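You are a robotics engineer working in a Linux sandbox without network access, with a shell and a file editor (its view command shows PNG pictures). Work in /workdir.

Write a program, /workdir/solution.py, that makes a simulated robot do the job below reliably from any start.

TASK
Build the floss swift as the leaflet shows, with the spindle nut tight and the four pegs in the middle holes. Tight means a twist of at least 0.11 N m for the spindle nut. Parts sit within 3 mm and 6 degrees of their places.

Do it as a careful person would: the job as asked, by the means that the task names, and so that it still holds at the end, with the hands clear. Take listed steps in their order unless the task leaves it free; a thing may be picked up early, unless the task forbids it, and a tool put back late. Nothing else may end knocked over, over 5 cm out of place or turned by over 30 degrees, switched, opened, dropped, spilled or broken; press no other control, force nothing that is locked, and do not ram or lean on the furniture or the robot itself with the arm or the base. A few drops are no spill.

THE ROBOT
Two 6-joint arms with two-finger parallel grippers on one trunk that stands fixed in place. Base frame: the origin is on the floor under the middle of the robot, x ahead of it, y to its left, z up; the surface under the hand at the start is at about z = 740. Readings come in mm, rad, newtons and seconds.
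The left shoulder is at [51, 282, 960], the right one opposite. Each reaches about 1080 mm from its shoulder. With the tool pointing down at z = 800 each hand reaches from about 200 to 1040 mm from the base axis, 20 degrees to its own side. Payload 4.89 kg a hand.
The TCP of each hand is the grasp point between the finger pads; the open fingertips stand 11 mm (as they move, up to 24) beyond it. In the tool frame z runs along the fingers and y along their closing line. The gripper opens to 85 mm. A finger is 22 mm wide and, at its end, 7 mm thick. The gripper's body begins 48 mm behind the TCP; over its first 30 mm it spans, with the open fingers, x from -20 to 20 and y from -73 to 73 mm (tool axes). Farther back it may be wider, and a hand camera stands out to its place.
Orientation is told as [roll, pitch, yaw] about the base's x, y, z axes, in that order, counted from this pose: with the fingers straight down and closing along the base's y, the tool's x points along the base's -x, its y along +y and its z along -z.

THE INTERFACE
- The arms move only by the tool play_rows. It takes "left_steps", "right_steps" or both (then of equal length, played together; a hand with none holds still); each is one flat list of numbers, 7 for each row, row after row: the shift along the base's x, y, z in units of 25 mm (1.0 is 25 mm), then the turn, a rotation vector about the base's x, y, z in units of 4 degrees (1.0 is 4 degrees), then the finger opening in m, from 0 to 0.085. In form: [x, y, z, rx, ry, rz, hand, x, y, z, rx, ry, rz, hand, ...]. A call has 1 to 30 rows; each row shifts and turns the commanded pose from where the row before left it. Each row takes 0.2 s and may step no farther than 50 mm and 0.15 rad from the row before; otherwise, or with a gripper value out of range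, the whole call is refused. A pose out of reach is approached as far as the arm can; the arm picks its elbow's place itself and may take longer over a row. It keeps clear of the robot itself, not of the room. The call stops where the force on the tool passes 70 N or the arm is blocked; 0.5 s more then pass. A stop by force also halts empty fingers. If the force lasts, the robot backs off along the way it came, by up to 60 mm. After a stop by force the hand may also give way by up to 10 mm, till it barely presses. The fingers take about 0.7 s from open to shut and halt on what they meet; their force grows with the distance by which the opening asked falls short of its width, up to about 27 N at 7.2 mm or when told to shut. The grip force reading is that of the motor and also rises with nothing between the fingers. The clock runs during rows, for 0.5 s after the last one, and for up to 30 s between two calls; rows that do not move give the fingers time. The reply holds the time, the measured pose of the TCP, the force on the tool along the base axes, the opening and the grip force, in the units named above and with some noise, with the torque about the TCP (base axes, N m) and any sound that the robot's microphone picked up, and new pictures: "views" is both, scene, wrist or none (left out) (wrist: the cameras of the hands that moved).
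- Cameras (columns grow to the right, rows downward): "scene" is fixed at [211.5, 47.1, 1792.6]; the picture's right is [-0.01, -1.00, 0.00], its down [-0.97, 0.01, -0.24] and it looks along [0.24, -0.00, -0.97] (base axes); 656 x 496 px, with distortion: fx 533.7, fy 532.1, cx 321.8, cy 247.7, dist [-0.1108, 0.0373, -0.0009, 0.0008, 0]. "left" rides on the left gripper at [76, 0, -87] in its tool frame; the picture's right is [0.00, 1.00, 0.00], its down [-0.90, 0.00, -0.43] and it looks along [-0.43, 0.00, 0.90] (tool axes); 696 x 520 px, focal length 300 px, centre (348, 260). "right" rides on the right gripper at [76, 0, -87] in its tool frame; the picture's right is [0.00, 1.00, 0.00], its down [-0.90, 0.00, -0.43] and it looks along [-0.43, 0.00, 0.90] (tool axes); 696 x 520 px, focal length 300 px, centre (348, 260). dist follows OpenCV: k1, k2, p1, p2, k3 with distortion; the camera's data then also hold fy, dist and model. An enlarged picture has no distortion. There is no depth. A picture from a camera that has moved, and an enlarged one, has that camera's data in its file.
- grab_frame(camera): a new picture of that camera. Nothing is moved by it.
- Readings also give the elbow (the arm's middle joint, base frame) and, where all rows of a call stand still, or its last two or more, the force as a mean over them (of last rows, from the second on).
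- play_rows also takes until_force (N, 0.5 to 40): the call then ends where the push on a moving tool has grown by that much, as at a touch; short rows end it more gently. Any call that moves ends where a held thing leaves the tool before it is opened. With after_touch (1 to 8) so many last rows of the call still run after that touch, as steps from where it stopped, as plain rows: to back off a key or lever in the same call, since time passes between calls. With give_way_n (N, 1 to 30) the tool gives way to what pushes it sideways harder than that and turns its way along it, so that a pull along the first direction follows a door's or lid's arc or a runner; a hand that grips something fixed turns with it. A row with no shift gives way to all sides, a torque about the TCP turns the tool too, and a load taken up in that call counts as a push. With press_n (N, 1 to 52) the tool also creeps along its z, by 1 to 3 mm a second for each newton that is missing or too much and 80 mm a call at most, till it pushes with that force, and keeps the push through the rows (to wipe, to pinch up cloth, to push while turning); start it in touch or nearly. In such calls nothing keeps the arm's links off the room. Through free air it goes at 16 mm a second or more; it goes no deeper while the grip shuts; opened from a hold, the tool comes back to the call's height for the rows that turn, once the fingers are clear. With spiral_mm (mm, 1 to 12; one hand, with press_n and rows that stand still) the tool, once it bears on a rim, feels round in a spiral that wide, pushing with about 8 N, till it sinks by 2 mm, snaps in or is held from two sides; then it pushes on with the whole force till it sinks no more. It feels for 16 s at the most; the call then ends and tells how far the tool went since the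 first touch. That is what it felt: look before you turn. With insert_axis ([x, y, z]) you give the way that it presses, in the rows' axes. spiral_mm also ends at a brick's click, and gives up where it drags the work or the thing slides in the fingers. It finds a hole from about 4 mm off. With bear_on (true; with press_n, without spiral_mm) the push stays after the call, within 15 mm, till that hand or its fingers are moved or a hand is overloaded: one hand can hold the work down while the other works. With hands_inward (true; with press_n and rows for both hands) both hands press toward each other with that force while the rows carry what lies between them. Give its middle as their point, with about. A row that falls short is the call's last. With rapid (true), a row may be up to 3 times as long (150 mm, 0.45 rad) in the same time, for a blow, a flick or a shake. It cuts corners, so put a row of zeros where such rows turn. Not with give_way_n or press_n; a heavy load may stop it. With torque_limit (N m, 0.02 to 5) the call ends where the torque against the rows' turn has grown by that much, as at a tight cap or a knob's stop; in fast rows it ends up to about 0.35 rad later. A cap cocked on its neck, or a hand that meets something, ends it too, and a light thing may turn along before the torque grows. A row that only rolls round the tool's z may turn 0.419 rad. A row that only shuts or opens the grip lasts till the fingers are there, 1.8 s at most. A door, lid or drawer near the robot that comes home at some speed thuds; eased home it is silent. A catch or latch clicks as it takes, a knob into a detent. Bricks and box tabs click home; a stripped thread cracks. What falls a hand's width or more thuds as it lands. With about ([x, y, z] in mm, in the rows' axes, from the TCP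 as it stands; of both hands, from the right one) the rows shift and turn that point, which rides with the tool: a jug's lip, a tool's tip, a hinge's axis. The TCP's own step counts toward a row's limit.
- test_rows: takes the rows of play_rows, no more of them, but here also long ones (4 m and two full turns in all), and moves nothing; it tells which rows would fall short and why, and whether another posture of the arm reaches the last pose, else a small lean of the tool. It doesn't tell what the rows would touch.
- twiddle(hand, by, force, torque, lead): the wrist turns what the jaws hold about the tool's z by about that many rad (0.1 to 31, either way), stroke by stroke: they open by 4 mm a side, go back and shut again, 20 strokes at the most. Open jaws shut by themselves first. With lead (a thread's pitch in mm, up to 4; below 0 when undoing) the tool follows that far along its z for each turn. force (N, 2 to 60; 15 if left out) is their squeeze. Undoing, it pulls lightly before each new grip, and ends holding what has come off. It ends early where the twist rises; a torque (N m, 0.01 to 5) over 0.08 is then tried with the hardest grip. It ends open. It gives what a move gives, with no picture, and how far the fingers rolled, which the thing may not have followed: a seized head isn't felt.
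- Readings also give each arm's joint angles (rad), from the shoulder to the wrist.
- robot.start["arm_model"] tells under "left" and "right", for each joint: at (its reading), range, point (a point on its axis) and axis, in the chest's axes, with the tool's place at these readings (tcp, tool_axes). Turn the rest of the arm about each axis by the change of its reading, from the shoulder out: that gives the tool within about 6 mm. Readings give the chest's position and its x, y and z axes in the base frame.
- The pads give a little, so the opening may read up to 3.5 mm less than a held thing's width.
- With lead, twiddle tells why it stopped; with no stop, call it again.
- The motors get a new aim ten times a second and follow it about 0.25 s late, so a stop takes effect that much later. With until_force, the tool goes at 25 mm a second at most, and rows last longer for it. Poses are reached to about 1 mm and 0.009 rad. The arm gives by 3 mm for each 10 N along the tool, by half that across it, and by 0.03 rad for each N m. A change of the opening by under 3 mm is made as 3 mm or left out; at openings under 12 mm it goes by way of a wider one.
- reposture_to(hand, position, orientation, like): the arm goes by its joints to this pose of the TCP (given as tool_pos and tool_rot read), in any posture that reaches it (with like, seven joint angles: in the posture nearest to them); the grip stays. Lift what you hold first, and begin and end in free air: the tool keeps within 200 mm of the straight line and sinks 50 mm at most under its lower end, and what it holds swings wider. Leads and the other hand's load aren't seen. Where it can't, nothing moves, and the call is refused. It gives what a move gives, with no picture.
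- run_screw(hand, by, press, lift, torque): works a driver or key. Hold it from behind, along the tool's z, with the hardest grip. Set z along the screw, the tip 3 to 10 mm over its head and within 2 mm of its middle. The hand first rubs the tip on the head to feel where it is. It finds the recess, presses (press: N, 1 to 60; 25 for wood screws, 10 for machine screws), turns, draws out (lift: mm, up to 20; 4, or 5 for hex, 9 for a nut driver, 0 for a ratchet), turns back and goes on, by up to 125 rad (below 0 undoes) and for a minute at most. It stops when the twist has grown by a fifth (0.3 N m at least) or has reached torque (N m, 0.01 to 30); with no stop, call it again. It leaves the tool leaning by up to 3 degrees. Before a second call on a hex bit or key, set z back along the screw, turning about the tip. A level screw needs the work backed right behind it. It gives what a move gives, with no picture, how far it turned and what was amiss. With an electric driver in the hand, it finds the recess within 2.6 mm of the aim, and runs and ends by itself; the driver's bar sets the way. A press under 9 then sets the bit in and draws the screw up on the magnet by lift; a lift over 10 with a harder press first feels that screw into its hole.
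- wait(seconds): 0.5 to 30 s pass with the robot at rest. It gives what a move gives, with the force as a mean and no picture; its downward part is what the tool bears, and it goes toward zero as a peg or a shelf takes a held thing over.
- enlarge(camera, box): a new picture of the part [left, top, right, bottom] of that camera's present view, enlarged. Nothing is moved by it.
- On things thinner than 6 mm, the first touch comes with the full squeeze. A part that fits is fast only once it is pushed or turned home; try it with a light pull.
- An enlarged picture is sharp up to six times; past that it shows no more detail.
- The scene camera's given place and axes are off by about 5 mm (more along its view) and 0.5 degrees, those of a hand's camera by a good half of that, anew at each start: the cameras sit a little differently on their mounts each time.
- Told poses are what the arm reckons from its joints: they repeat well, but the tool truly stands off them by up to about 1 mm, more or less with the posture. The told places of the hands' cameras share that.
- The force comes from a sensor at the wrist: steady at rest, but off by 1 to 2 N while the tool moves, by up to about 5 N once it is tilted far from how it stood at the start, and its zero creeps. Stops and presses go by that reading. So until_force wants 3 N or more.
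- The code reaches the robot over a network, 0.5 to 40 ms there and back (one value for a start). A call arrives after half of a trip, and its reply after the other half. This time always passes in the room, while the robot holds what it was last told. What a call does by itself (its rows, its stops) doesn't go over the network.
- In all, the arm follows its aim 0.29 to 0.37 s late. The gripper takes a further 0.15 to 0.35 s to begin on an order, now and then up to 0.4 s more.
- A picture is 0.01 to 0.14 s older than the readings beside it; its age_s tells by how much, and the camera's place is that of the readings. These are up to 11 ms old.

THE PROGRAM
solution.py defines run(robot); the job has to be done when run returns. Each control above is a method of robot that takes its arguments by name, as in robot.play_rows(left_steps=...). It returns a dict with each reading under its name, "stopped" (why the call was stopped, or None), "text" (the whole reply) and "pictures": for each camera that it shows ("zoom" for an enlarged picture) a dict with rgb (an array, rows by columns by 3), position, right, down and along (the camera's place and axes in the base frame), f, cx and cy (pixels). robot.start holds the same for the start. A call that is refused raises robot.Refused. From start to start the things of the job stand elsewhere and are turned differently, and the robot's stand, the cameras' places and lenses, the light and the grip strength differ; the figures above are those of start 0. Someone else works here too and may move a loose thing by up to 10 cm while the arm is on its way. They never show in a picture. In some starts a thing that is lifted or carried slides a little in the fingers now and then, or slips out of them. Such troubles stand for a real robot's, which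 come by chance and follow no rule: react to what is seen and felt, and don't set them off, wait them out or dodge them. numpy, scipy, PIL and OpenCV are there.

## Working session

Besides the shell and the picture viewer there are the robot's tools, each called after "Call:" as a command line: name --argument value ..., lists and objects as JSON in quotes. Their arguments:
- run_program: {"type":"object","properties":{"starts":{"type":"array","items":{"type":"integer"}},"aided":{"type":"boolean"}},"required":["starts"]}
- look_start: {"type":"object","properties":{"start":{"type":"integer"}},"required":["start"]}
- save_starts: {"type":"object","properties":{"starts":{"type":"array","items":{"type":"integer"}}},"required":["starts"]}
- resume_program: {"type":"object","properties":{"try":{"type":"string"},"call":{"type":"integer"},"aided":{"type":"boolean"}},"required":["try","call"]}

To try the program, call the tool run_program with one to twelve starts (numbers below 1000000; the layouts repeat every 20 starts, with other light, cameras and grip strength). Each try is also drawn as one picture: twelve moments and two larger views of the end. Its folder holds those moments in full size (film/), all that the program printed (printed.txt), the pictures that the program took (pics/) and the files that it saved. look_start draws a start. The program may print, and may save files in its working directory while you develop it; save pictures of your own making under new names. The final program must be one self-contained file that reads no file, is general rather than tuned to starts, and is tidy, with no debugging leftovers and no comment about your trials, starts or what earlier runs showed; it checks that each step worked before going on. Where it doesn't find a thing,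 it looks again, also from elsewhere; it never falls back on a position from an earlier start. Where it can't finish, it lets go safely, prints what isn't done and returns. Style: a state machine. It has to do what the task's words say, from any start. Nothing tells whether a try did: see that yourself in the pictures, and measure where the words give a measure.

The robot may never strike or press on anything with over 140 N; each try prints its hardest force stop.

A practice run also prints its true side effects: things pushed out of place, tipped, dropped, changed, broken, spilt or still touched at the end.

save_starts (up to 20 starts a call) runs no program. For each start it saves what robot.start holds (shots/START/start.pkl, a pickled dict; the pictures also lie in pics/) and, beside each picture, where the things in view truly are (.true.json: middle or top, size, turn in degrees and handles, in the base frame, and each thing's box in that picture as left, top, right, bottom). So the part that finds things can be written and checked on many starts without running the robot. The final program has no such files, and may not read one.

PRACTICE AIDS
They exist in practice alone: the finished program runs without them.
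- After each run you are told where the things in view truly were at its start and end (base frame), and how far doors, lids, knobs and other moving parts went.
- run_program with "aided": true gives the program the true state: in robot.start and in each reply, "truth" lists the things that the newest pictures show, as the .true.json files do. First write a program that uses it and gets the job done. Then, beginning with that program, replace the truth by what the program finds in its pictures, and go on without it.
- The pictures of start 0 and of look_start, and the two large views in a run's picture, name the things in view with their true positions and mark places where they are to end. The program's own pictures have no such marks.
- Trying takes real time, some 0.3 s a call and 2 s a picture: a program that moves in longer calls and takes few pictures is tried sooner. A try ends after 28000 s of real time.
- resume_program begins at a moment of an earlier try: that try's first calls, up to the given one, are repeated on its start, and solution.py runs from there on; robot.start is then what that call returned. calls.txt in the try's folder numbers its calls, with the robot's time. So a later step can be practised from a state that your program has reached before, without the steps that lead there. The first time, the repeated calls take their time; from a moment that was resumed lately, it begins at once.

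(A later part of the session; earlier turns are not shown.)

```bash
cd /workdir; cat runs/004*/log.txt | cut -c1-220
```

```text
1 move t 1.9 [497.7, 157.8, 898.5] [0.0, 0.002, 0.002] F [-0.2, -0.3, 0.9] T [0.03, -0.01, 0.02] o 85.3 0.1 
   err [0, -100, -200] [ 0.  -0.2  0.2]
2 move t 3.0 [547.4, 158.5, 898.3] [-0.002, 0.002, 0.002] F [-0.3, -0.5, -0.1] T [0.04, -0.05, 0.01] o 85.3 0.0 
   err [50, 0, 0] [-0.3  0.5  0. ]
3 move t 4.1 [497.6, 158.0, 898.4] [-0.002, -0.002, 0.002] F [0.2, -0.3, 0.2] T [0.04, 0.05, 0.0] o 85.3 0.0 
   err [-50, 0, 0] [-0.1  0.   0.1]
4 move t 5.1 [497.2, 207.7, 898.9] [-0.004, 0.0, 0.002] F [0.2, -0.2, 0.0] T [0.03, 0.02, -0.01] o 85.3 0.1 
   err [0, 50, 0] [-0.5 -0.3  0.6]
5 move t 6.2 [497.1, 157.7, 898.8] [0.0, 0.0, 0.002] F [-0.2, 0.6, 0.2] T [-0.11, -0.01, 0.0] o 85.3 0.0 
   err [0, -50, 0] [-0.6 -0.3  0.5]
6 move t 7.1 [497.7, 157.8, 928.9] [-0.002, -0.002, 0.002] F [0.0, -0.1, 0.2] T [0.0, 0.0, -0.02] o 85.3 0.0 
   err [0, 0, 30] [-0.  -0.2  0.6]
7 move t 8.0 [498.4, 157.8, 899.0] [-0.002, 0.0, 0.002] F [-0.1, 0.1, 0.5] T [-0.03, -0.01, 0.0] o 85.3 0.0 
   err [0, 0, -30] [ 0.7 -0.2  0.7]
8 move t 8.8 [498.4, 157.9, 898.5] [-0.002, 0.0, 0.002] F [0.1, 0.1, 0.5] T [-0.02, 0.0, 0.01] o 85.3 0.0 
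   err [0, 0, 0] [ 0.7 -0.1  0.2]
9 move t 9.7 [498.3, 157.9, 898.6] [-0.002, 0.0, 0.002] F [0.1, 0.1, 0.6] T [-0.02, 0.02, 0.0] o 85.3 0.0 
   err [0, 0, 0] [ 0.6 -0.1  0.3]
10 move t 10.6 [498.4, 157.9, 898.6] [-0.002, 0.0, 0.002] F [0.1, -0.3, 0.6] T [0.05, 0.02, 0.0] o 85.3 0.0 
   err [0.3, 0, 0] [ 0.4 -0.1  0.3]
11 move t 11.5 [498.3, 157.9, 898.6] [-0.002, 0.0, 0.002] F [-0.1, -0.2, 0.6] T [0.02, -0.01, 0.01] o 85.3 0.0 
   err [0.3, 0, 0] [-0.  -0.1  0.3]
12 move t 12.3 [499.1, 157.7, 898.4] [-0.002, 0.0, 0.002] F [-0.3, -0.1, 0.4] T [0.0, -0.04, 0.01] o 85.3 0.1 
   err [0.3, 0, 0] [ 0.5 -0.3  0.1]
13 move t 13.2 [499.1, 157.7, 898.4] [-0.002, 0.0, 0.002] F [-0.1, 0.0, 0.1] T [-0.01, -0.03, 0.01] o 85.3 0.1 
   err [0.3, 0, 0] [ 0.2 -0.3  0.1]
14 move t 14.1 [499.1, 157.7, 898.4] [-0.002, 0.0, 0.002] F [0.3, -0.1, 0.5] T [0.0, 0.04, 0.01] o 85.3 0.0 
   err [-0.3, 0, 0] [ 0.5 -0.3  0.1]
15 move t 15.0 [498.0, 157.7, 898.5] [-0.002, 0.0, 0.002] F [-0.1, -0.3, -0.1] T [0.04, -0.01, 0.0] o 85.3 0.1 
   err [-0.3, 0, 0] [-0.3 -0.3  0.2]
16 move t 15.8 [498.3, 157.7, 898.4] [-0.002, 0.0, 0.002] F [-0.2, -0.2, 0.1] T [0.03, -0.03, 0.0] o 85.3 0.0 
   err [-0.3, 0, 0] [ 0.3 -0.3  0.1]
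17 move t 16.7 [498.3, 157.7, 898.4] [-0.002, 0.0, 0.002] F [-0.2, -0.2, 0.2] T [0.03, -0.03, -0.01] o 85.3 0.2 
   err [-0.3, 0, 0] [ 0.6 -0.3  0.1]
18 move t 17.6 [498.3, 157.7, 898.4] [-0.002, 0.0, 0.002] F [-0.3, -0.2, 0.0] T [0.02, -0.04, 0.0] o 85.3 0.0 
   err [0, 0.3, 0] [ 0.6 -0.6  0.1]
19 move t 18.5 [497.6, 158.7, 898.6] [-0.002, 0.0, 0.002] F [0.0, 0.2, 0.0] T [-0.03, 0.01, -0.01] o 85.3 0.0 
   err [0, 0.3, 0] [-0.1  0.1  0.3]
20 move t 19.3 [497.7, 158.5, 898.5] [-0.002, 0.0, 0.002] F [-0.2, 0.0, 0.2] T [0.0, -0.02, 0.0] o 85.3 0.0 
   err [0, 0.3, 0] [-0.  -0.4  0.2]
21 move t 20.2 [497.7, 158.5, 898.5] [-0.002, 0.0, 0.002] F [0.1, -0.5, 0.2] T [0.06, 0.02, 0.0] o 85.3 0.1 
   err [0, -0.3, 0] [-0.  -0.1  0.2]
22 move t 21.1 [497.7, 158.5, 898.5] [-0.002, 0.0, 0.002] F [-0.2, -0.5, 0.3] T [0.06, -0.02, 0.0] o 85.3 0.0 
   err [0, -0.3, 0] [-0.   0.2  0.2]
23 move t 22.0 [497.5, 157.6, 898.4] [-0.002, 0.0, 0.002] F [-0.2, -0.5, 0.2] T [0.08, -0.04, 0.0] o 85.3 0.1 
   err [0, -0.3, 0] [-0.2 -0.4  0.1]
24 move t 22.8 [497.5, 157.9, 898.4] [-0.002, 0.0, 0.002] F [-0.1, -0.1, 0.0] T [0.01, -0.03, -0.01] o 85.3 0.0 
   err [0, 0, 0.3] [-0.2 -0.1 -0.2]
25 move t 23.7 [497.7, 157.9, 899.4] [-0.002, 0.0, 0.002] F [-0.4, -0.7, 0.2] T [0.09, -0.05, 0.0] o 85.3 0.1 
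   err [0, 0, 0.3] [-0.  -0.1  0.5]
26 move t 24.6 [497.7, 157.9, 899.3] [-0.002, 0.0, 0.002] F [-0.3, -0.7, 0.3] T [0.09, -0.03, 0.0] o 85.3 0.0 
   err [0, 0, -0.3] [-0.  -0.1  0.7]
27 move t 25.5 [497.6, 157.8, 898.2] [-0.002, 0.0, 0.002] F [-0.2, -0.2, -0.1] T [0.02, -0.02, 0.0] o 85.3 0.0 
   err [0, 0, -0.3] [-0.1 -0.2 -0.1]
28 move t 27.5 [497.9, 217.9, 898.4] [-0.002, 0.0, 0.002] F [0.0, -0.5, 0.2] T [0.07, 0.0, 0.01] o 85.3 0.0 
   err [ 0.2 -0.1  0.1]
29  t 29.0 [497.9, 217.8, 898.5] [-0.002, 0.0, 0.002] F [-0.1, -0.4, -0.2] T [0.04, -0.01, 0.01] o 85.3 0.1 
30 move t 31.1 [497.6, 158.0, 898.7] [-0.002, 0.0, 0.002] F [-0.1, -0.3, 0.3] T [0.03, 0.0, 0.01] o 85.3 0.0 
   err [-0.1  0.   0.4]
31 move t 33.2 [497.7, 217.7, 898.3] [-0.002, 0.0, 0.002] F [-0.1, -0.4, 0.7] T [0.04, -0.03, 0.01] o 85.3 0.1 
   err [-0.  -0.3  0. ]
32  t 34.7 [497.7, 217.7, 898.3] [-0.002, 0.0, 0.002] F [0.2, -0.5, 0.2] T [0.07, 0.01, 0.0] o 85.3 0.0 
33 move t 36.8 [497.7, 158.0, 898.6] [-0.002, 0.0, 0.002] F [-0.1, 0.6, 0.5] T [-0.09, -0.01, 0.01] o 85.3 0.0 
   err [-0.   0.   0.3]
34 move t 38.8 [497.8, 217.8, 898.3] [-0.002, 0.0, 0.002] F [-0.3, -0.2, 0.1] T [0.01, -0.05, -0.01] o 85.3 0.0 
   err [ 0.1 -0.2  0. ]
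35  t 40.4 [497.8, 217.8, 898.3] [-0.002, 0.0, 0.002] F [-0.1, -0.3, -0.1] T [0.03, -0.01, 0.0] o 85.3 0.0 
36 move t 42.4 [497.7, 157.9, 898.5] [-0.002, 0.0, 0.002] F [-0.6, 0.4, 0.3] T [-0.05, -0.09, 0.0] o 85.3 0.1 
   err [-0.  -0.1  0.2]
time_s: 42.4
left_tool_pos: [497.7, 157.9, 898.5]
left_tool_rot: [-0.002, 0.0, 0.002]
left_wrist_force: [-0.6, 0.4, 0.3]
left_mean force: [-0.2, -0.11, 0.13]
left_wrist_torque: [-0.05, -0.09, 0.0]
left_opening: 85.3
left_grip_force: 0.1
left_joint angles: [0.272, 0.188, 0.0, 2.032, 2.22, 1.569, 0.274]
left_elbow: [135.0, 391.8, 1377.0]
right_tool_pos: [691.2, -290.3, 992.5]
right_tool_rot: [0.0, 0.0, 0.0]
right_wrist_force: [0.0, -0.1, -0.3]
right_mean force: [0.06, -0.09, 0.05]
right_wrist_torque: [0.01, 0.0, -0.01]
right_opening: 85.3
right_grip_force: 0.1
right_joint angles: [-0.007, 0.379, 0.0, 1.504, 1.883, 1.571, -0.007]
right_elbow: [216.9, -414.0, 1355.0]
left joints allow a turn about the tool's z of: [3.316, -2.793]
chest position: [-0.1, -0.1, 960.1]
chest axes: [[1.0, 0.0, 0.0], [0.0, 1.0, 0.0], [0.0, 0.0, 1.0]]
37 move t 44.5 [419.7, 179.9, 790.6] [0.0, 0.003, 0.002] F [1.3, -0.7, 0.5] T [0.11, 0.17, 0.02] o 0.0 19.6 
38 move t 46.2 [420.2, 179.8, 772.6] [0.0, 0.003, 0.002] F [0.5, -0.3, 0.9] T [0.0, 0.02, 0.01] o 0.0 19.7 stopped in row 6 (left hand): the force on the tool changed by as much as was asked; the commanded pose now lies 
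39 move t 47.5 [420.2, 179.8, 772.7] [0.0, 0.003, 0.002] F [-0.2, -0.1, 0.3] T [0.02, -0.04, 0.01] o 0.0 19.9 
40 move t 48.7 [420.0, 179.8, 778.0] [0.0, 0.003, 0.002] F [-0.2, -0.4, -0.5] T [0.06, -0.02, -0.01] o 0.0 19.8 
41 move t 50.2 [420.0, 179.9, 789.1] [0.0, -0.005, 0.002] F [-0.2, -0.1, -0.1] T [0.01, -0.03, 0.0] o 15.8 0.1 
42 move t 51.8 [419.6, 180.0, 772.9] [-0.002, -0.003, 0.002] F [0.2, -0.1, 1.8] T [0.03, 0.03, 0.02] o 15.8 0.2 stopped in row 6 (left hand): the force on the tool changed by as much as was asked; the commanded pose now 
43 move t 53.1 [420.5, 179.9, 773.0] [0.0, -0.005, 0.002] F [-0.5, -0.1, 0.8] T [0.01, -0.06, 0.01] o 15.8 0.0 
44 move t 54.4 [420.6, 180.0, 778.1] [-0.002, -0.005, 0.002] F [-0.1, -0.2, 0.1] T [0.02, -0.01, -0.01] o 15.8 0.0 
45 move t 55.9 [419.6, 179.9, 790.0] [-0.002, 0.004, -0.007] F [0.1, -0.3, -0.2] T [0.02, 0.02, -0.01] o 29.9 0.1 
46 move t 57.5 [419.1, 180.3, 772.2] [-0.002, 0.004, -0.007] F [0.1, 0.4, 1.6] T [-0.04, -0.06, 0.01] o 29.9 0.0 stopped in row 6 (left hand): the force on the tool changed by as much as was asked; the commanded pose now
47 move t 58.8 [419.0, 180.2, 772.2] [-0.002, 0.004, -0.007] F [0.0, 0.3, 0.9] T [-0.02, 0.0, 0.01] o 29.9 0.1 
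48 move t 60.1 [419.4, 179.9, 777.7] [-0.002, 0.004, -0.007] F [0.0, -0.2, -0.2] T [0.03, -0.01, 0.0] o 29.9 0.1 
49 move t 61.5 [419.8, 179.8, 789.8] [0.009, -0.005, 0.002] F [-0.2, -0.4, -0.4] T [0.06, -0.01, -0.01] o 40.0 0.2 
50 move t 63.2 [419.8, 179.7, 771.6] [0.007, -0.004, 0.002] F [0.1, -0.2, 0.4] T [0.02, 0.0, 0.0] o 40.0 0.1 stopped in row 6 (left hand): the force on the tool changed by as much as was asked; the commanded pose now lie
51 move t 64.5 [419.8, 179.7, 771.6] [0.007, -0.005, 0.002] F [0.0, -0.4, 0.8] T [0.03, 0.01, 0.01] o 40.0 0.3 
52 move t 65.8 [419.7, 179.7, 776.6] [0.007, -0.005, 0.002] F [0.0, -0.4, -0.2] T [0.06, 0.02, 0.0] o 40.0 0.1 
53 move t 67.3 [420.6, 180.4, 789.8] [-0.001, 0.003, 0.002] F [-0.3, -0.2, -0.3] T [0.02, -0.02, 0.0] o 60.1 0.0 
54 move t 69.1 [420.2, 180.4, 767.6] [-0.001, 0.003, 0.002] F [0.4, -0.2, 1.1] T [0.02, 0.0, -0.01] o 60.1 0.1 stopped in row 7 (left hand): the force on the tool changed by as much as was asked; the commanded pose now l
55 move t 70.4 [420.2, 180.4, 767.6] [-0.001, 0.003, 0.002] F [-0.1, 0.4, 0.8] T [-0.03, -0.05, 0.01] o 60.1 0.0 
56 move t 71.7 [420.5, 180.5, 772.6] [0.0, 0.003, 0.002] F [-0.5, -0.2, -0.3] T [0.02, -0.07, -0.01] o 60.1 0.0 
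57 move t 73.2 [420.3, 180.4, 789.8] [-0.001, 0.003, 0.002] F [0.0, -0.1, 0.0] T [0.03, 0.0, -0.02] o 85.3 0.1 
58 move t 75.3 [420.1, 180.1, 759.7] [-0.001, 0.003, 0.002] F [0.0, -0.2, 1.5] T [-0.01, -0.02, 0.01] o 85.3 0.4 stopped in row 8 (left hand): the force on the tool changed by as much as was asked; the commanded pose now
59 move t 76.6 [420.0, 180.1, 759.7] [-0.001, 0.003, 0.002] F [0.0, 0.2, 1.0] T [-0.04, -0.01, 0.01] o 85.3 0.8 
60 move t 77.9 [420.1, 180.2, 764.4] [-0.001, 0.003, 0.002] F [-0.4, -0.8, -0.7] T [0.11, -0.06, -0.02] o 85.3 0.0 
```

```bash
cd /workdir; grep stopped runs/004*/log.txt | cut -c120- | head -3; ls -la --time-style=full-iso runs/004*/ | head -12
cd dev; cat > base1.py <<'E'
import numpy as np, pickle, time, re
from scipy.spatial.transform import Rotation as Rot
R0=np.diag([-1.,1,-1])
def Rz(a): return Rot.from_euler('z',a).as_matrix()
def Ry(a): return Rot.from_euler('y',a).as_matrix()
def Rx(a): return Rot.from_euler('x',a).as_matrix()
def down(yaw=0): return Rz(np.radians(yaw))@R0
def log(*a):
    with open('log.txt','a') as f: print(*a,file=f)
def tip(w): return np.interp(w,[0,16,30,40,60,85],[23.8,24,23.4,22.5,18.8,10.8])
class B:
    def __init__(s,robot):
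        s.r=robot; s.last=dict(robot.start); s.n=0
        s.grip={h:(s.last[h+'_opening']/1000 if s.last[h+'_grip_force']<3 else 0.0) for h in('left','right')}
        s.grip={h:min(.085,g) for h,g in s.grip.items()}
        s.truth=robot.start.get('truth')
        s.cp={h:s.pos(h) for h in('left','right')}; s.cR={h:s.rot(h) for h in('left','right')}
    def call(s,name,tag='',**k):
        r=getattr(s.r,name)(**k); s.n+=1
        s.last.update({a:b for a,b in r.items()})
        if r.get('pictures'):
            pickle.dump(dict(tag=tag,reply=r,state={a:b for a,b in s.last.items() if a not in('pictures','truth')}),open(f'c{s.n:03d}_{tag}.pkl','wb'))
        return r
    def pos(s,h): return np.array(s.last[h+'_tool_pos'],float)
    def rot(s,h): return Rot.from_euler('xyz',s.last[h+'_tool_rot']).as_matrix()@R0
    def show(s,h,t=''):
        L=s.last
        log(s.n,t,L['time_s'],L[h+'_tool_pos'],L[h+'_tool_rot'],'F',L[h+'_wrist_force'],'T',L[h+'_wrist_torque'],'o',L[h+'_opening'],L[h+'_grip_force'],L['stopped'] or '',*[l for l in L['text'].split('\n') if not l.startswith(('left_','right_','chest','time_s','stopped')) and 'joints allow' not in l])
    def sync(s,h): s.cp[h]=s.pos(h); s.cR[h]=s.rot(h)
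    def move(s,h,p=None,R=None,grip=None,step=45,hold=0,d=None,tag='',**k):
        if grip is not None: s.grip[h]=grip/1000
        dp=np.zeros(3) if p is None else np.array(p,float)-s.cp[h]
        if d is not None: dp=np.array(d,float)
        w=np.zeros(3) if R is None else Rot.from_matrix(R@s.cR[h].T).as_rotvec()
        n=max(1,int(np.ceil(np.linalg.norm(dp)/step)),int(np.ceil(np.linalg.norm(w)/0.14)))
        n=min(n,30-hold)
        rows=list(np.r_[dp/25/n,np.degrees(w)/4/n,s.grip[h]])*n+[0,0,0,0,0,0,s.grip[h]]*hold
        r=s.call('play_rows',**{h+'_steps':[float(x) for x in rows]},**k)
        s.cp[h]=s.cp[h]+dp; s.cR[h]=Rot.from_rotvec(w).as_matrix()@s.cR[h]
        if r['stopped'] or 'press_n' in k: s.sync(h)
        s.show(h,tag); return r
    def pic(s,h,tag=''):
        return s.call('grab_frame',tag=tag,camera=h)['pictures'][h]
    def zoom(s,h,P,w=116,tag=''):
        R=s.rot(h); c=s.pos(h)+R@[76,0,-87]
        A=np.array([[0,1,0],[-.9024,0,-.4309],[-.4309,0,.9024]])@R.T
        q=A@(np.array(P)-c); u,v=[348,260]+299.6*q[:2]/q[2]
        hh=w*520/696
        u=np.clip(u,w/2,696-w/2); v=np.clip(v,hh/2,520-hh/2)
        return s.call('enlarge',tag=tag,camera=h,box=[float(u-w/2),float(v-hh/2),float(u+w/2),float(v+hh/2)])['pictures']['zoom']
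    def things(s,name):
        return [t for t in s.last['truth'] if t['name']==name]
    def tell(s,*names):
        for t in s.last.get('truth',[]):
            if t['name'] in names: log('      ',t['name'],t['centre'],t['yaw'],t['tilt'],t['foot_top_z'])
E
cat > e3.py <<'E'
def run(robot):
    b=B(robot); L,Rr='left','right'
    S=np.array([500,100.])
    def bar(name,x,y,w,top,yaw,zfin,off=36):
        b.move(L,[x+off,y,850],down(0),grip=w+22)
        z=749+2.5+tip(w)
        b.move(L,[x+off,y,z]); b.move(L,grip=0,tag='close')
        b.move(L,[x+off,y,890],tag='lift')
        o=Rz(np.radians(yaw))@[off,0,0]
        b.move(L,[S[0]+o[0],S[1]+o[1],z+833-749+12],down(yaw),tag='over')
        b.pic(L,'held'); b.tell(name,'spindle foot'); b.zoom(L,[S[0],S[1],833+12+16],160,tag='held')
        b.move(L,d=[0,0,-26],step=4,until_force=4,tag='enter')
        b.move(L,[S[0]+o[0],S[1]+o[1],z+zfin-749-3],step=5,until_force=5,tag='down')
        b.pic(L,'seat'); b.tell(name,'spindle foot')
        b.move(L,grip=w+22,tag='open'); b.move(L,d=[0,0,90]); b.pic(L,'after'); b.tell(name,'spindle foot')
        b.move(L,[540,330,920],down(0))
    def small(name,x,y,w,zb,tipz,zfin):
        b.move(Rr,[x,y,880],down(0),grip=w+16)
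        z=tipz+tip(w)
        b.move(Rr,[x,y,z]); b.move(Rr,grip=0,tag='close')
        b.move(Rr,[x,y,900],tag='lift')
        b.move(Rr,[S[0],S[1],z+833-zb+12],down(0),tag='over')
        b.zoom(Rr,[S[0],S[1],833+12+5],160,tag='held'); b.tell(name,'spindle foot')
        b.move(Rr,[S[0],S[1],z+zfin-zb-3],step=4,until_force=4,tag='down')
        if name=='spindle nut': return
        b.move(Rr,grip=w+16,tag='open'); b.move(Rr,[S[0],S[1],900]); b.pic(Rr,'after'); b.tell(name,'spindle foot')
        b.move(Rr,[500,-175,920],down(0))
    bar('cross foot',495,295,40,767,0,749)
    small('wooden hub',538,-267,40,749,760,767)
    small('nylon washer',490,-175,30,758,758.5,797)
    bar('swift arm',503,365,30,765,-90,802)
    bar('swift arm',503,430,30,765,0,802)
    small('nylon washer',570,-175,30,758,758.5,818)
    small('spindle nut',391,-141,26,749,752,823)
    b.zoom(Rr,[S[0],S[1],840],160,tag='nut'); b.tell('spindle nut','spindle foot','swift arm','nylon washer')
E
cat base1.py e3.py > ../solution.py
```

```text
ow 6 (left hand): the force on the tool changed by as much as was asked; the commanded pose now lies on the row's line, as far along as the tool got stopped in row 6 (left hand): the force on the tool changed by as much as was asked; the commanded pose now lies on the row's line, as far along as the tool got
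 in row 6 (left hand): the force on the tool changed by as much as was asked; the commanded pose now lies on the row's line, as far along as the tool got stopped in row 6 (left hand): the force on the tool changed by as much as was asked; the commanded pose now lies on the row's line, as far along as the tool got
d in row 6 (left hand): the force on the tool changed by as much as was asked; the commanded pose now lies on the row's line, as far along as the tool got stopped in row 6 (left hand): the force on the tool changed by as much as was asked; the commanded pose now lies on the row's line, as far along as the tool got
total 1208
drwxr-xr-x 4 agent agent    4096 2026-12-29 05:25:52.987993819 +0000 .
drwxr-xr-x 5 agent agent    4096 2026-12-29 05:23:52.327989409 +0000 ..
-rw-r--r-- 1 agent agent    1167 1970-01-01 00:00:00.000000000 +0000 calls.txt
drwxr-xr-x 2 agent agent    4096 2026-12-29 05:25:52.975993818 +0000 film
-rw-r--r-- 1 agent agent 1198311 1970-01-01 00:00:00.000000000 +0000 film.png
-rw-r--r-- 1 agent agent   10558 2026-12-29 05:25:38.833061293 +0000 log.txt
drwxr-xr-x 2 agent agent    4096 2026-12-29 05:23:52.711256198 +0000 pics
-rw-r--r-- 1 agent agent       0 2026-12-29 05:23:52.666551331 +0000 printed.txt
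-rw-r--r-- 1 agent agent    3553 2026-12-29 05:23:52.335568580 +0000 solution.py
```

Call:
run_program --starts '[0]' --aided true

```text
start 0: the program ran to its end; ended at 111 s after 83 calls; force stops 1, the hardest at 79 N; side effects: none; picture: runs/005_start0/film.png
truly, at the start (base frame, mm): cross foot middle [495.0, 295.0, 758.0], turned 0.0 degrees; wooden hub middle [538.0, -267.0, 764.0], turned -32.0 degrees; nylon washer middle [490.0, -175.0, 760.0], turned -90.0 degrees; nylon washer middle [570.0, -175.0, 760.0], turned -90.0 degrees; swift arm middle [503.0, 365.0, 757.0], turned 0.0 degrees; swift arm middle [503.0, 430.0, 757.0], turned 0.0 degrees; swift peg middle [405.0, -95.0, 790.0], turned -90.0 degrees; swift peg middle [465.0, -95.0, 790.0], turned -90.0 degrees; swift peg middle [525.0, -95.0, 790.0], turned -90.0 degrees; swift peg middle [585.0, -95.0, 790.0], turned -90.0 degrees; spindle nut middle [391.0, -141.0, 756.0], turned -129.0 degrees; teal t-shirt middle [915.0, -456.0, 768.0], its own corners (two of the hem, then the upper outer ends) [[852.0, -438.0, 742.0], [881.0, -525.0, 742.0], [911.0, -552.0, 741.0], [871.0, -374.0, 741.0]], the middle of its top edge [1015.0, -477.0, 742.0], 20% lying open; spindle foot middle [500.0, 100.0, 791.0], turned -90.0 degrees; floss swift board middle [495.0, 100.0, 752.0], turned -90.0 degrees; swift leaflet middle [819.0, 166.0, 873.0], turned -85.0 degrees; folded teal t-shirt middle [540.0, -625.0, 771.0], turned -89.0 degrees
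truly, at the end (base frame, mm): cross foot middle [498.0, 139.0, 758.0], turned -1.0 degrees; nylon washer middle [553.0, -109.0, 767.0], turned -115.0 degrees; swift arm middle [498.0, 139.0, 780.0], turned -92.0 degrees; swift arm middle [498.0, 139.0, 780.0], turned -2.0 degrees; swift peg middle [405.0, -95.0, 790.0], turned -91.0 degrees; swift peg middle [465.0, -95.0, 790.0], turned -90.0 degrees; swift peg middle [525.0, -95.0, 790.0], turned -90.0 degrees; swift peg middle [585.0, -95.0, 790.0], turned -90.0 degrees; spindle nut middle [391.0, -141.0, 756.0], turned -129.0 degrees; spindle foot middle [498.0, 139.0, 791.0], turned -91.0 degrees; floss swift board middle [495.0, 100.0, 752.0], turned -90.0 degrees; swift leaflet middle [819.0, 166.0, 873.0], turned -85.0 degrees
```

```bash
cd /workdir; cat runs/005*/log.txt | grep -E "close|enter|down|over|^ " | cut -c1-330
```

```text
3 close 4.5 [531.1, 295.2, 774.2] [-0.002, -0.002, 0.002] F [0.0, -0.1, 0.4] T [-0.01, -0.14, -0.02] o 40.0 26.8 
5 over 7.6 [535.8, 99.5, 870.0] [-0.002, -0.002, 0.002] F [-0.1, 0.5, -0.7] T [-0.07, -0.03, 0.0] o 40.0 26.7 
       cross foot [500.0, 100.0, 850.0] 0.0 176 [833.0, 867.0]
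       spindle foot [500.0, 100.0, 791.0] -90.0 0 [749.0, 833.0]
8 enter 9.7 [536.4, 100.1, 844.1] [-0.002, 0.0, 0.002] F [0.0, -0.4, -0.7] T [0.04, -0.04, 0.01] o 40.0 27.0 
9 down 13.5 [536.4, 100.4, 775.4] [-0.002, 0.003, 0.002] F [0.0, -0.1, 2.4] T [0.08, 0.2, 0.05] o 40.0 26.9 stopped in row 15 (left hand): the force on the tool changed by as much as was asked; the commanded pose now lies on the row's line, as far along as the tool got
       cross foot [500.0, 100.0, 758.0] 0.0 180 [749.0, 767.0]
       spindle foot [500.0, 100.0, 791.0] -90.0 0 [749.0, 833.0]
       cross foot [500.0, 100.0, 758.0] 0.0 180 [749.0, 767.0]
       spindle foot [500.0, 100.0, 791.0] -90.0 0 [749.0, 833.0]
17 close 22.9 [537.9, -267.1, 782.4] [0.0, 0.0, 0.0] F [-0.5, -0.7, 0.2] T [0.1, -0.08, -0.01] o 39.2 26.8 
19 over 26.9 [499.9, 100.3, 878.6] [0.0, 0.002, 0.0] F [-0.7, -0.8, 1.0] T [0.11, -0.11, -0.01] o 0.0 22.0 
       wooden hub [502.0, -261.0, 769.0] -100.0 90 [743.0, 795.0]
       spindle foot [500.0, 100.0, 791.0] -90.0 0 [749.0, 833.0]
21 down 29.0 [500.6, 100.4, 857.2] [0.0, 0.002, 0.0] F [-0.3, 0.0, 1.3] T [-0.01, -0.01, -0.01] o 0.0 16.8 stopped in row 8 (right hand): the force on the tool changed by as much as was asked; the commanded pose now lies on the row's line, as far along as the tool got
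       wooden hub [502.0, -261.0, 769.0] -100.0 90 [743.0, 795.0]
       spindle foot [500.0, 100.0, 791.0] -90.0 0 [749.0, 833.0]
28 close 37.7 [489.9, -175.0, 782.2] [0.002, -0.004, 0.0] F [-0.4, 0.2, -0.9] T [-0.04, -0.06, -0.01] o 29.9 26.4 
30 over 41.0 [499.3, 100.2, 869.3] [0.002, -0.004, 0.0] F [-0.4, -0.7, 0.4] T [0.11, -0.08, -0.01] o 29.9 26.7 
       nylon washer [499.0, 100.0, 847.0] -90.0 0 [845.0, 850.0]
       nylon washer [570.0, -175.0, 760.0] -90.0 0 [758.0, 763.0]
       spindle foot [500.0, 100.0, 791.0] -90.0 0 [749.0, 833.0]
32 down 44.3 [499.7, 100.1, 818.8] [0.002, -0.004, 0.0] F [0.6, -1.0, 0.3] T [0.14, 0.09, 0.0] o 29.9 26.5 
       nylon washer [500.0, 100.0, 769.0] -90.0 0 [767.0, 772.0]
       nylon washer [570.0, -175.0, 760.0] -90.0 0 [758.0, 763.0]
       spindle foot [500.0, 100.0, 791.0] -90.0 0 [749.0, 833.0]
39 close 53.1 [538.6, 365.2, 775.0] [0.004, 0.0, 0.002] F [0.1, -0.3, 0.3] T [0.03, -0.06, 0.0] o 29.9 26.9 
41 over 57.4 [500.4, 64.0, 870.2] [0.005, 0.004, -1.569] F [0.2, 0.0, -0.9] T [-0.03, 0.05, 0.01] o 29.9 26.5 
       swift arm [500.0, 100.0, 852.0] -90.0 0 [844.0, 861.0]
       swift arm [503.0, 430.0, 757.0] 0.0 180 [749.0, 765.0]
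       spindle foot [500.0, 100.0, 791.0] -90.0 0 [749.0, 833.0]
44 enter 59.5 [500.8, 64.0, 845.4] [0.005, 0.002, -1.567] F [-0.5, -0.1, -0.6] T [-0.01, 0.0, 0.02] o 29.9 26.5 
45 down 61.0 [500.5, 63.8, 825.5] [0.005, 0.002, -1.567] F [-0.1, -0.1, -0.1] T [-0.02, -0.02, 0.0] o 29.9 27.2 
       swift arm [500.0, 100.0, 808.0] -90.0 0 [799.0, 816.0]
       swift arm [503.0, 430.0, 757.0] 0.0 180 [749.0, 765.0]
       spindle foot [500.0, 100.0, 791.0] -90.0 0 [749.0, 833.0]
       swift arm [500.0, 100.0, 780.0] -90.0 0 [772.0, 788.0]
       swift arm [503.0, 430.0, 757.0] 0.0 180 [749.0, 765.0]
       spindle foot [500.0, 100.0, 791.0] -90.0 0 [749.0, 833.0]
53 close 71.0 [539.3, 430.3, 774.9] [0.002, 0.0, 0.0] F [-0.2, 0.1, 0.4] T [-0.02, -0.05, 0.0] o 29.9 27.5 
55 over 74.8 [536.1, 100.3, 870.7] [0.002, 0.002, 0.0] F [0.1, 0.4, -0.8] T [-0.06, 0.01, -0.01] o 29.9 27.2 
       swift arm [500.0, 100.0, 780.0] -90.0 0 [772.0, 788.0]
       swift arm [500.0, 100.0, 853.0] 0.0 180 [845.0, 861.0]
       spindle foot [500.0, 100.0, 791.0] -90.0 0 [749.0, 833.0]
58 enter 77.0 [535.9, 100.3, 845.1] [0.003, 0.002, 0.0] F [-0.3, -0.4, -0.1] T [0.05, -0.07, 0.01] o 29.9 26.7 
59 down 78.4 [536.2, 100.3, 825.0] [0.003, 0.002, 0.0] F [-0.2, -0.5, -0.1] T [0.07, -0.05, 0.01] o 29.9 26.6 
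       swift arm [500.0, 100.0, 780.0] -90.0 0 [772.0, 788.0]
       swift arm [500.0, 100.0, 807.0] 0.0 180 [799.0, 815.0]
       spindle foot [500.0, 100.0, 791.0] -90.0 0 [749.0, 833.0]
       swift arm [500.0, 100.0, 780.0] -91.0 0 [772.0, 788.0]
       swift arm [500.0, 100.0, 780.0] -1.0 180 [772.0, 788.0]
       spindle foot [500.0, 100.0, 791.0] -90.0 0 [749.0, 833.0]
67 close 87.5 [569.7, -175.3, 783.0] [0.002, -0.002, 0.0] F [-0.1, -0.5, 0.8] T [0.06, -0.01, 0.01] o 29.9 26.9 
69 over 90.2 [531.5, -26.1, 884.5] [-0.002, -0.002, 0.0] F [0.3, -0.6, -0.6] T [0.09, 0.03, -0.01] o 0.0 20.6 stopped in row 4 (right hand): the held thing left the tool; the commanded pose is now the measured one heard: thud
       nylon washer [500.0, 100.0, 769.0] -90.0 0 [767.0, 772.0]
       nylon washer [553.0, -109.0, 767.0] -115.0 0 [765.0, 770.0]
       spindle foot [500.0, 100.0, 791.0] -90.0 0 [749.0, 833.0]
71 down 96.9 [498.6, 99.5, 839.7] [0.0, -0.002, 0.0] F [0.8, -3.0, 1.1] T [0.14, 0.04, -0.01] o 0.0 20.4 
       nylon washer [498.0, 139.0, 769.0] -91.0 0 [767.0, 772.0]
       nylon washer [553.0, -109.0, 767.0] -115.0 0 [765.0, 770.0]
       spindle foot [498.0, 139.0, 791.0] -91.0 0 [749.0, 833.0]
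78 close 105.8 [391.3, -140.0, 806.2] [0.007, 0.005, 0.002] F [0.0, -0.2, -0.1] T [0.01, 0.01, 0.0] o 0.0 21.6  stops so far: 1, the hardest at 79 N
80 over 109.1 [499.7, 100.1, 871.2] [-0.005, 0.004, 0.002] F [0.2, -0.4, 0.5] T [0.06, 0.02, -0.01] o 0.0 22.0  stops so far: 1, the hardest at 79 N
       spindle nut [391.0, -141.0, 756.0] -129.0 0 [749.0, 763.0]
       spindle foot [498.0, 139.0, 791.0] -91.0 0 [749.0, 833.0]
82 down 111.2 [500.3, 100.3, 846.2] [-0.004, 0.004, 0.002] F [-0.1, -0.5, 0.1] T [0.07, -0.01, -0.02] o 0.0 22.3  stops so far: 1, the hardest at 79 N
       nylon washer [498.0, 139.0, 769.0] -91.0 0 [767.0, 772.0]
       nylon washer [553.0, -109.0, 767.0] -115.0 0 [765.0, 770.0]
       swift arm [498.0, 139.0, 780.0] -92.0 0 [772.0, 788.0]
       swift arm [498.0, 139.0, 780.0] -2.0 180 [772.0, 788.0]
       spindle nut [391.0, -141.0, 756.0] -129.0 0 [749.0, 763.0]
       spindle foot [498.0, 139.0, 791.0] -91.0 0 [749.0, 833.0]
```

```bash
cd /workdir; cat runs/005*/log.txt | grep -E "^(1[5-9]|6[5-9]|7[0-8]) " | cut -c1-300
```

```text
15  19.4 [538.3, -267.3, 880.4] [0.0, -0.004, 0.0] F [0.4, 0.2, -0.2] T [-0.03, 0.06, 0.0] o 56.2 0.1 
16  20.7 [538.0, -267.0, 782.2] [0.0, 0.002, 0.0] F [0.3, -0.7, 0.0] T [0.1, 0.04, 0.0] o 56.2 0.1 
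17 close 22.9 [537.9, -267.1, 782.4] [0.0, 0.0, 0.0] F [-0.5, -0.7, 0.2] T [0.1, -0.08, -0.01] o 39.2 26.8 
18 lift 24.2 [538.1, -266.9, 900.0] [0.0, 0.0, 0.0] F [-0.2, -0.7, 0.3] T [0.08, -0.02, -0.02] o 0.0 21.6 stopped in row 3 (right hand): the held thing left the tool; the commanded pose is now the measured one
19 over 26.9 [499.9, 100.3, 878.6] [0.0, 0.002, 0.0] F [-0.7, -0.8, 1.0] T [0.11, -0.11, -0.01] o 0.0 22.0 
65  84.1 [569.5, -175.2, 880.7] [0.0, -0.002, 0.0] F [0.6, 0.4, 0.7] T [-0.07, 0.09, 0.0] o 46.1 0.0 
66  85.4 [569.8, -175.2, 783.2] [0.0, -0.002, 0.0] F [0.0, -0.4, -0.1] T [0.04, 0.0, 0.01] o 46.1 0.1 
67 close 87.5 [569.7, -175.3, 783.0] [0.002, -0.002, 0.0] F [-0.1, -0.5, 0.8] T [0.06, -0.01, 0.01] o 29.9 26.9 
68 lift 88.8 [569.3, -175.3, 901.6] [0.002, -0.002, 0.0] F [-0.3, -0.7, -0.6] T [0.1, -0.05, 0.0] o 29.9 27.1 
69 over 90.2 [531.5, -26.1, 884.5] [-0.002, -0.002, 0.0] F [0.3, -0.6, -0.6] T [0.09, 0.03, -0.01] o 0.0 20.6 stopped in row 4 (right hand): the held thing left the tool; the commanded pose is now the measured one heard: thud
71 down 96.9 [498.6, 99.5, 839.7] [0.0, -0.002, 0.0] F [0.8, -3.0, 1.1] T [0.14, 0.04, -0.01] o 0.0 20.4 
72 open 98.6 [498.6, 99.9, 839.7] [0.0, -0.002, 0.0] F [1.0, -1.4, 0.7] T [0.2, 0.13, -0.01] o 46.4 0.0 
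73  99.7 [498.8, 99.9, 900.7] [0.002, -0.003, 0.0] F [0.5, 0.7, -0.2] T [-0.11, 0.05, -0.02] o 46.4 0.0 
75  101.8 [498.0, -175.8, 920.8] [0.004, -0.003, 0.0] F [0.7, -0.4, 0.2] T [0.04, 0.1, -0.01] o 46.4 0.1 
76  103.0 [389.5, -141.4, 881.4] [0.002, -0.005, 0.0] F [0.2, -0.7, -0.1] T [0.1, 0.02, 0.0] o 42.5 0.1 
77  104.4 [391.2, -139.4, 807.1] [0.005, -0.002, 0.002] F [-0.4, -1.5, 5.4] T [0.42, -0.04, 0.03] o 42.5 0.2 stopped in row 3 (right hand): the force on the tool passed its limit at 79 N (the readings are from after the stop); the commanded pose is now the measured one stops so far: 1, the hardest a
78 close 105.8 [391.3, -140.0, 806.2] [0.007, 0.005, 0.002] F [0.0, -0.2, -0.1] T [0.01, 0.01, 0.0] o 0.0 21.6  stops so far: 1, the hardest at 79 N
```

View /workdir/runs/005_start0/film.png

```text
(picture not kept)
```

```bash
cd /workdir/dev; cat > e4.py <<'E'
class Lost(Exception): pass
def run(robot):
    try: run2(robot)
    except Lost:
        log('LOST')
def run2(robot):
    b=B(robot); L,Rr='left','right'
    T={}
    for t in robot.start['truth']: T.setdefault(t['name'],[]).append(t)
    S=np.array(T['cross foot'][0]['centre'][:2])+[5,-195]
    def mv(h,*a,**k):
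        r=b.move(h,*a,**k)
        if b.last[h+'_opening']<3 :
            b.call('wait',seconds=1); b.pic(h,'lost'); b.pic('scene','lost'); b.tell(*T); raise Lost()
    def bar(name,x,y,w,top,yaw,zfin,off=36):
        b.move(L,[x+off,y,850],down(0),grip=w+22)
        z=749+2.5+tip(w)
        b.move(L,[x+off,y,z]); b.move(L,grip=0,tag='close')
        mv(L,[x+off,y,z+833-749+12],step=15,tag='lift')
        o=Rz(np.radians(yaw))@[off,0,0]
        mv(L,[S[0]+o[0],S[1]+o[1],z+833-749+12],down(yaw),step=20,tag='over')
        b.pic(L,'held'); b.tell(name)
        b.move(L,[S[0]+o[0],S[1]+o[1],z+zfin-749-3],step=5,until_force=5,tag='down')
        b.move(L,grip=w+22,tag='open'); b.move(L,d=[0,0,90]); b.pic(L,'after'); b.tell(name,'spindle foot')
        b.move(L,[S[0],S[1]+260,920],down(0))
    def small(name,x,y,w,zb,tipz,zfin,yaw=0):
        b.move(Rr,[x,y,880],down(yaw),grip=w+16)
        z=tipz+tip(w)
        b.move(Rr,[x,y,z]); b.move(Rr,grip=0,tag='close')
        mv(Rr,[x,y,z+833-zb+12],step=15,tag='lift')
        mv(Rr,[S[0],S[1],z+833-zb+12],down(0),step=20,tag='over')
        b.zoom(Rr,[S[0],S[1],833+12+5],160,tag='held'); b.tell(name)
        b.move(Rr,[S[0],S[1],z+zfin-zb-3],step=4,until_force=4,tag='down')
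        if name=='spindle nut': return
        b.move(Rr,grip=w+16,tag='open'); b.move(Rr,[S[0],S[1],900]); b.pic(Rr,'after'); b.tell(name,'spindle foot')
        b.move(Rr,[S[0],S[1]-275,920],down(0))
    X,Y=S
    hub=T['wooden hub'][0]; nut=T['spindle nut'][0]
    bar('cross foot',X-5,Y+195,40,767,0,749)
    small('wooden hub',*hub['centre'][:2],40,hub['foot_top_z'][0],hub['foot_top_z'][0]+8,767)
    small('nylon washer',X-10,Y-275,30,758,758.5,797)
    bar('swift arm',X+3,Y+265,30,765,-90,802)
    bar('swift arm',X+3,Y+330,30,765,0,802)
    small('nylon washer',X+70,Y-275,30,758,758.5,818)
    small('spindle nut',*nut['centre'][:2],26,nut['foot_top_z'][0],nut['foot_top_z'][0]+3,823,yaw=90)
    b.zoom(Rr,[S[0],S[1],840],160,tag='nut'); b.tell('spindle nut','spindle foot','swift arm','nylon washer')
E
cat base1.py e4.py > ../solution.py
```

```text
(no output)
```

Call:
run_program --starts '[0,9,10]' --aided true

```text
start 0: the program ran to its end; ended at 126 s after 74 calls; force stops 0; side effects: swift nut is still touched; picture: runs/006_start0/film.png
truly, at the start (base frame, mm): cross foot middle [495.0, 295.0, 758.0], turned 0.0 degrees; wooden hub middle [538.0, -267.0, 764.0], turned -32.0 degrees; nylon washer middle [490.0, -175.0, 760.0], turned -90.0 degrees; nylon washer middle [570.0, -175.0, 760.0], turned -90.0 degrees; swift arm middle [503.0, 365.0, 757.0], turned 0.0 degrees; swift arm middle [503.0, 430.0, 757.0], turned 0.0 degrees; swift peg middle [405.0, -95.0, 790.0], turned -90.0 degrees; swift peg middle [465.0, -95.0, 790.0], turned -90.0 degrees; swift peg middle [525.0, -95.0, 790.0], turned -90.0 degrees; swift peg middle [585.0, -95.0, 790.0], turned -90.0 degrees; spindle nut middle [391.0, -141.0, 756.0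], turned -129.0 degrees; teal t-shirt middle [915.0, -456.0, 768.0], its own corners (two of the hem, then the upper outer ends) [[852.0, -438.0, 742.0], [881.0, -525.0, 742.0], [911.0, -552.0, 741.0], [871.0, -374.0, 741.0]], the middle of its top edge [1015.0, -477.0, 742.0], 20% lying open; spindle foot middle [500.0, 100.0, 791.0], turned -90.0 degrees; floss swift board middle [495.0, 100.0, 752.0], turned -90.0 degrees; swift leaflet middle [819.0, 166.0, 873.0], turned -85.0 degrees; folded teal t-shirt middle [540.0, -625.0, 771.0], turned -89.0 degrees
truly, at the end (base frame, mm): cross foot middle [500.0, 100.0, 758.0], turned 0.0 degrees; nylon washer middle [500.0, 99.0, 820.0], turned -91.0 degrees; swift arm middle [500.0, 100.0, 810.0], turned -90.0 degrees; swift arm middle [500.0, 100.0, 810.0], turned 0.0 degrees; swift peg middle [405.0, -95.0, 790.0], turned -90.0 degrees; swift peg middle [465.0, -95.0, 790.0], turned -90.0 degrees; swift peg middle [525.0, -95.0, 790.0], turned -90.0 degrees; swift peg middle [585.0, -95.0, 790.0], turned -90.0 degrees; spindle nut middle [500.0, 99.0, 837.0], turned 144.0 degrees; spindle foot middle [500.0, 99.0, 791.0], turned -90.0 degrees; floss swift board middle [495.0, 100.0, 752.0], turned -90.0 degrees; swift leaflet middle [819.0, 166.0, 873.0], turned -85.0 degrees

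start 9: the program ran to its end; ended at 125 s after 74 calls; force stops 0; side effects: swift nut is still touched; picture: runs/006_start9/film.png
truly, at the start (base frame, mm): cross foot middle [445.0, 245.0, 758.0], turned 0.0 degrees; wooden hub middle [594.0, -231.0, 764.0], turned -92.0 degrees; nylon washer middle [440.0, -225.0, 760.0], turned -90.0 degrees; nylon washer middle [520.0, -225.0, 760.0], turned -90.0 degrees; swift arm middle [453.0, 315.0, 757.0], turned 0.0 degrees; swift arm middle [453.0, 380.0, 757.0], turned 0.0 degrees; swift peg middle [355.0, -145.0, 790.0], turned -90.0 degrees; swift peg middle [415.0, -145.0, 790.0], turned -90.0 degrees; swift peg middle [475.0, -145.0, 790.0], turned -90.0 degrees; swift peg middle [535.0, -145.0, 790.0], turned -90.0 degrees; spindle nut middle [373.0, -296.0, 756.0], turned 141.0 degrees; teal t-shirt middle [865.0, -506.0, 768.0], its own corners (two of the hem, then the upper outer ends) [[802.0, -487.0, 742.0], [831.0, -575.0, 742.0], [861.0, -602.0, 741.0], [821.0, -423.0, 741.0]], the middle of its top edge [965.0, -527.0, 742.0], 20% lying open; spindle foot middle [450.0, 50.0, 791.0], turned -90.0 degrees; swift leaflet middle [765.0, 90.0, 873.0], turned -98.0 degrees; floss swift board middle [445.0, 50.0, 752.0], turned -90.0 degrees; folded teal t-shirt middle [490.0, -674.0, 771.0], turned -89.0 degrees
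truly, at the end (base frame, mm): cross foot middle [450.0, 49.0, 758.0], turned 0.0 degrees; nylon washer middle [450.0, 49.0, 820.0], turned -101.0 degrees; swift arm middle [451.0, 49.0, 810.0], turned -91.0 degrees; swift arm middle [451.0, 49.0, 810.0], turned -1.0 degrees; swift peg middle [355.0, -145.0, 790.0], turned -90.0 degrees; swift peg middle [415.0, -145.0, 790.0], turned -90.0 degrees; swift peg middle [475.0, -145.0, 790.0], turned -90.0 degrees; swift peg middle [535.0, -145.0, 790.0], turned -90.0 degrees; spindle nut middle [451.0, 49.0, 840.0], turned 52.0 degrees; spindle foot middle [450.0, 49.0, 791.0], turned -90.0 degrees; floss swift board middle [445.0, 50.0, 752.0], turned -90.0 degrees; swift leaflet middle [765.0, 90.0, 873.0], turned -98.0 degrees

start 10: the program ran to its end; ended at 81 s after 51 calls; force stops 0; side effects: none; picture: runs/006_start10/film.png
truly, at the start (base frame, mm): cross foot middle [495.0, 195.0, 758.0], turned 0.0 degrees; wooden hub middle [392.0, -345.0, 764.0], turned 55.0 degrees; nylon washer middle [490.0, -275.0, 760.0], turned -90.0 degrees; nylon washer middle [570.0, -275.0, 760.0], turned -90.0 degrees; swift arm middle [503.0, 265.0, 757.0], turned 0.0 degrees; swift arm middle [503.0, 330.0, 757.0], turned 0.0 degrees; swift peg middle [405.0, -195.0, 790.0], turned -90.0 degrees; swift peg middle [465.0, -195.0, 790.0], turned -90.0 degrees; swift peg middle [525.0, -195.0, 790.0], turned -90.0 degrees; swift peg middle [585.0, -195.0, 790.0], turned -90.0 degrees; spindle nut middle [444.0, -278.0, 756.0], turned -139.0 degrees; spindle foot middle [500.0, 0.0, 791.0], turned -90.0 degrees; floss swift board middle [495.0, 0.0, 752.0], turned -90.0 degrees; swift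 leaflet middle [816.0, -55.0, 873.0], turned -94.0 degrees
truly, at the end (base frame, mm): cross foot middle [500.0, 0.0, 758.0], turned 0.0 degrees; wooden hub middle [500.0, 1.0, 782.0], turned 62.0 degrees; nylon washer middle [500.0, 0.0, 799.0], turned -87.0 degrees; nylon washer middle [570.0, -275.0, 760.0], turned -90.0 degrees; swift arm middle [501.0, 0.0, 810.0], turned -89.0 degrees; swift arm middle [488.0, 254.0, 757.0], turned 4.0 degrees; swift peg middle [405.0, -195.0, 790.0], turned -90.0 degrees; swift peg middle [465.0, -195.0, 790.0], turned -90.0 degrees; swift peg middle [525.0, -195.0, 790.0], turned -90.0 degrees; swift peg middle [585.0, -195.0, 790.0], turned -90.0 degrees; spindle nut middle [444.0, -278.0, 756.0], turned -139.0 degrees; floss swift board middle [495.0, 0.0, 752.0], turned -90.0 degrees; spindle foot middle [500.0, 0.0, 791.0], turned -90.0 degrees; swift leaflet middle [816.0, -55.0, 873.0], turned -94.0 degrees
```

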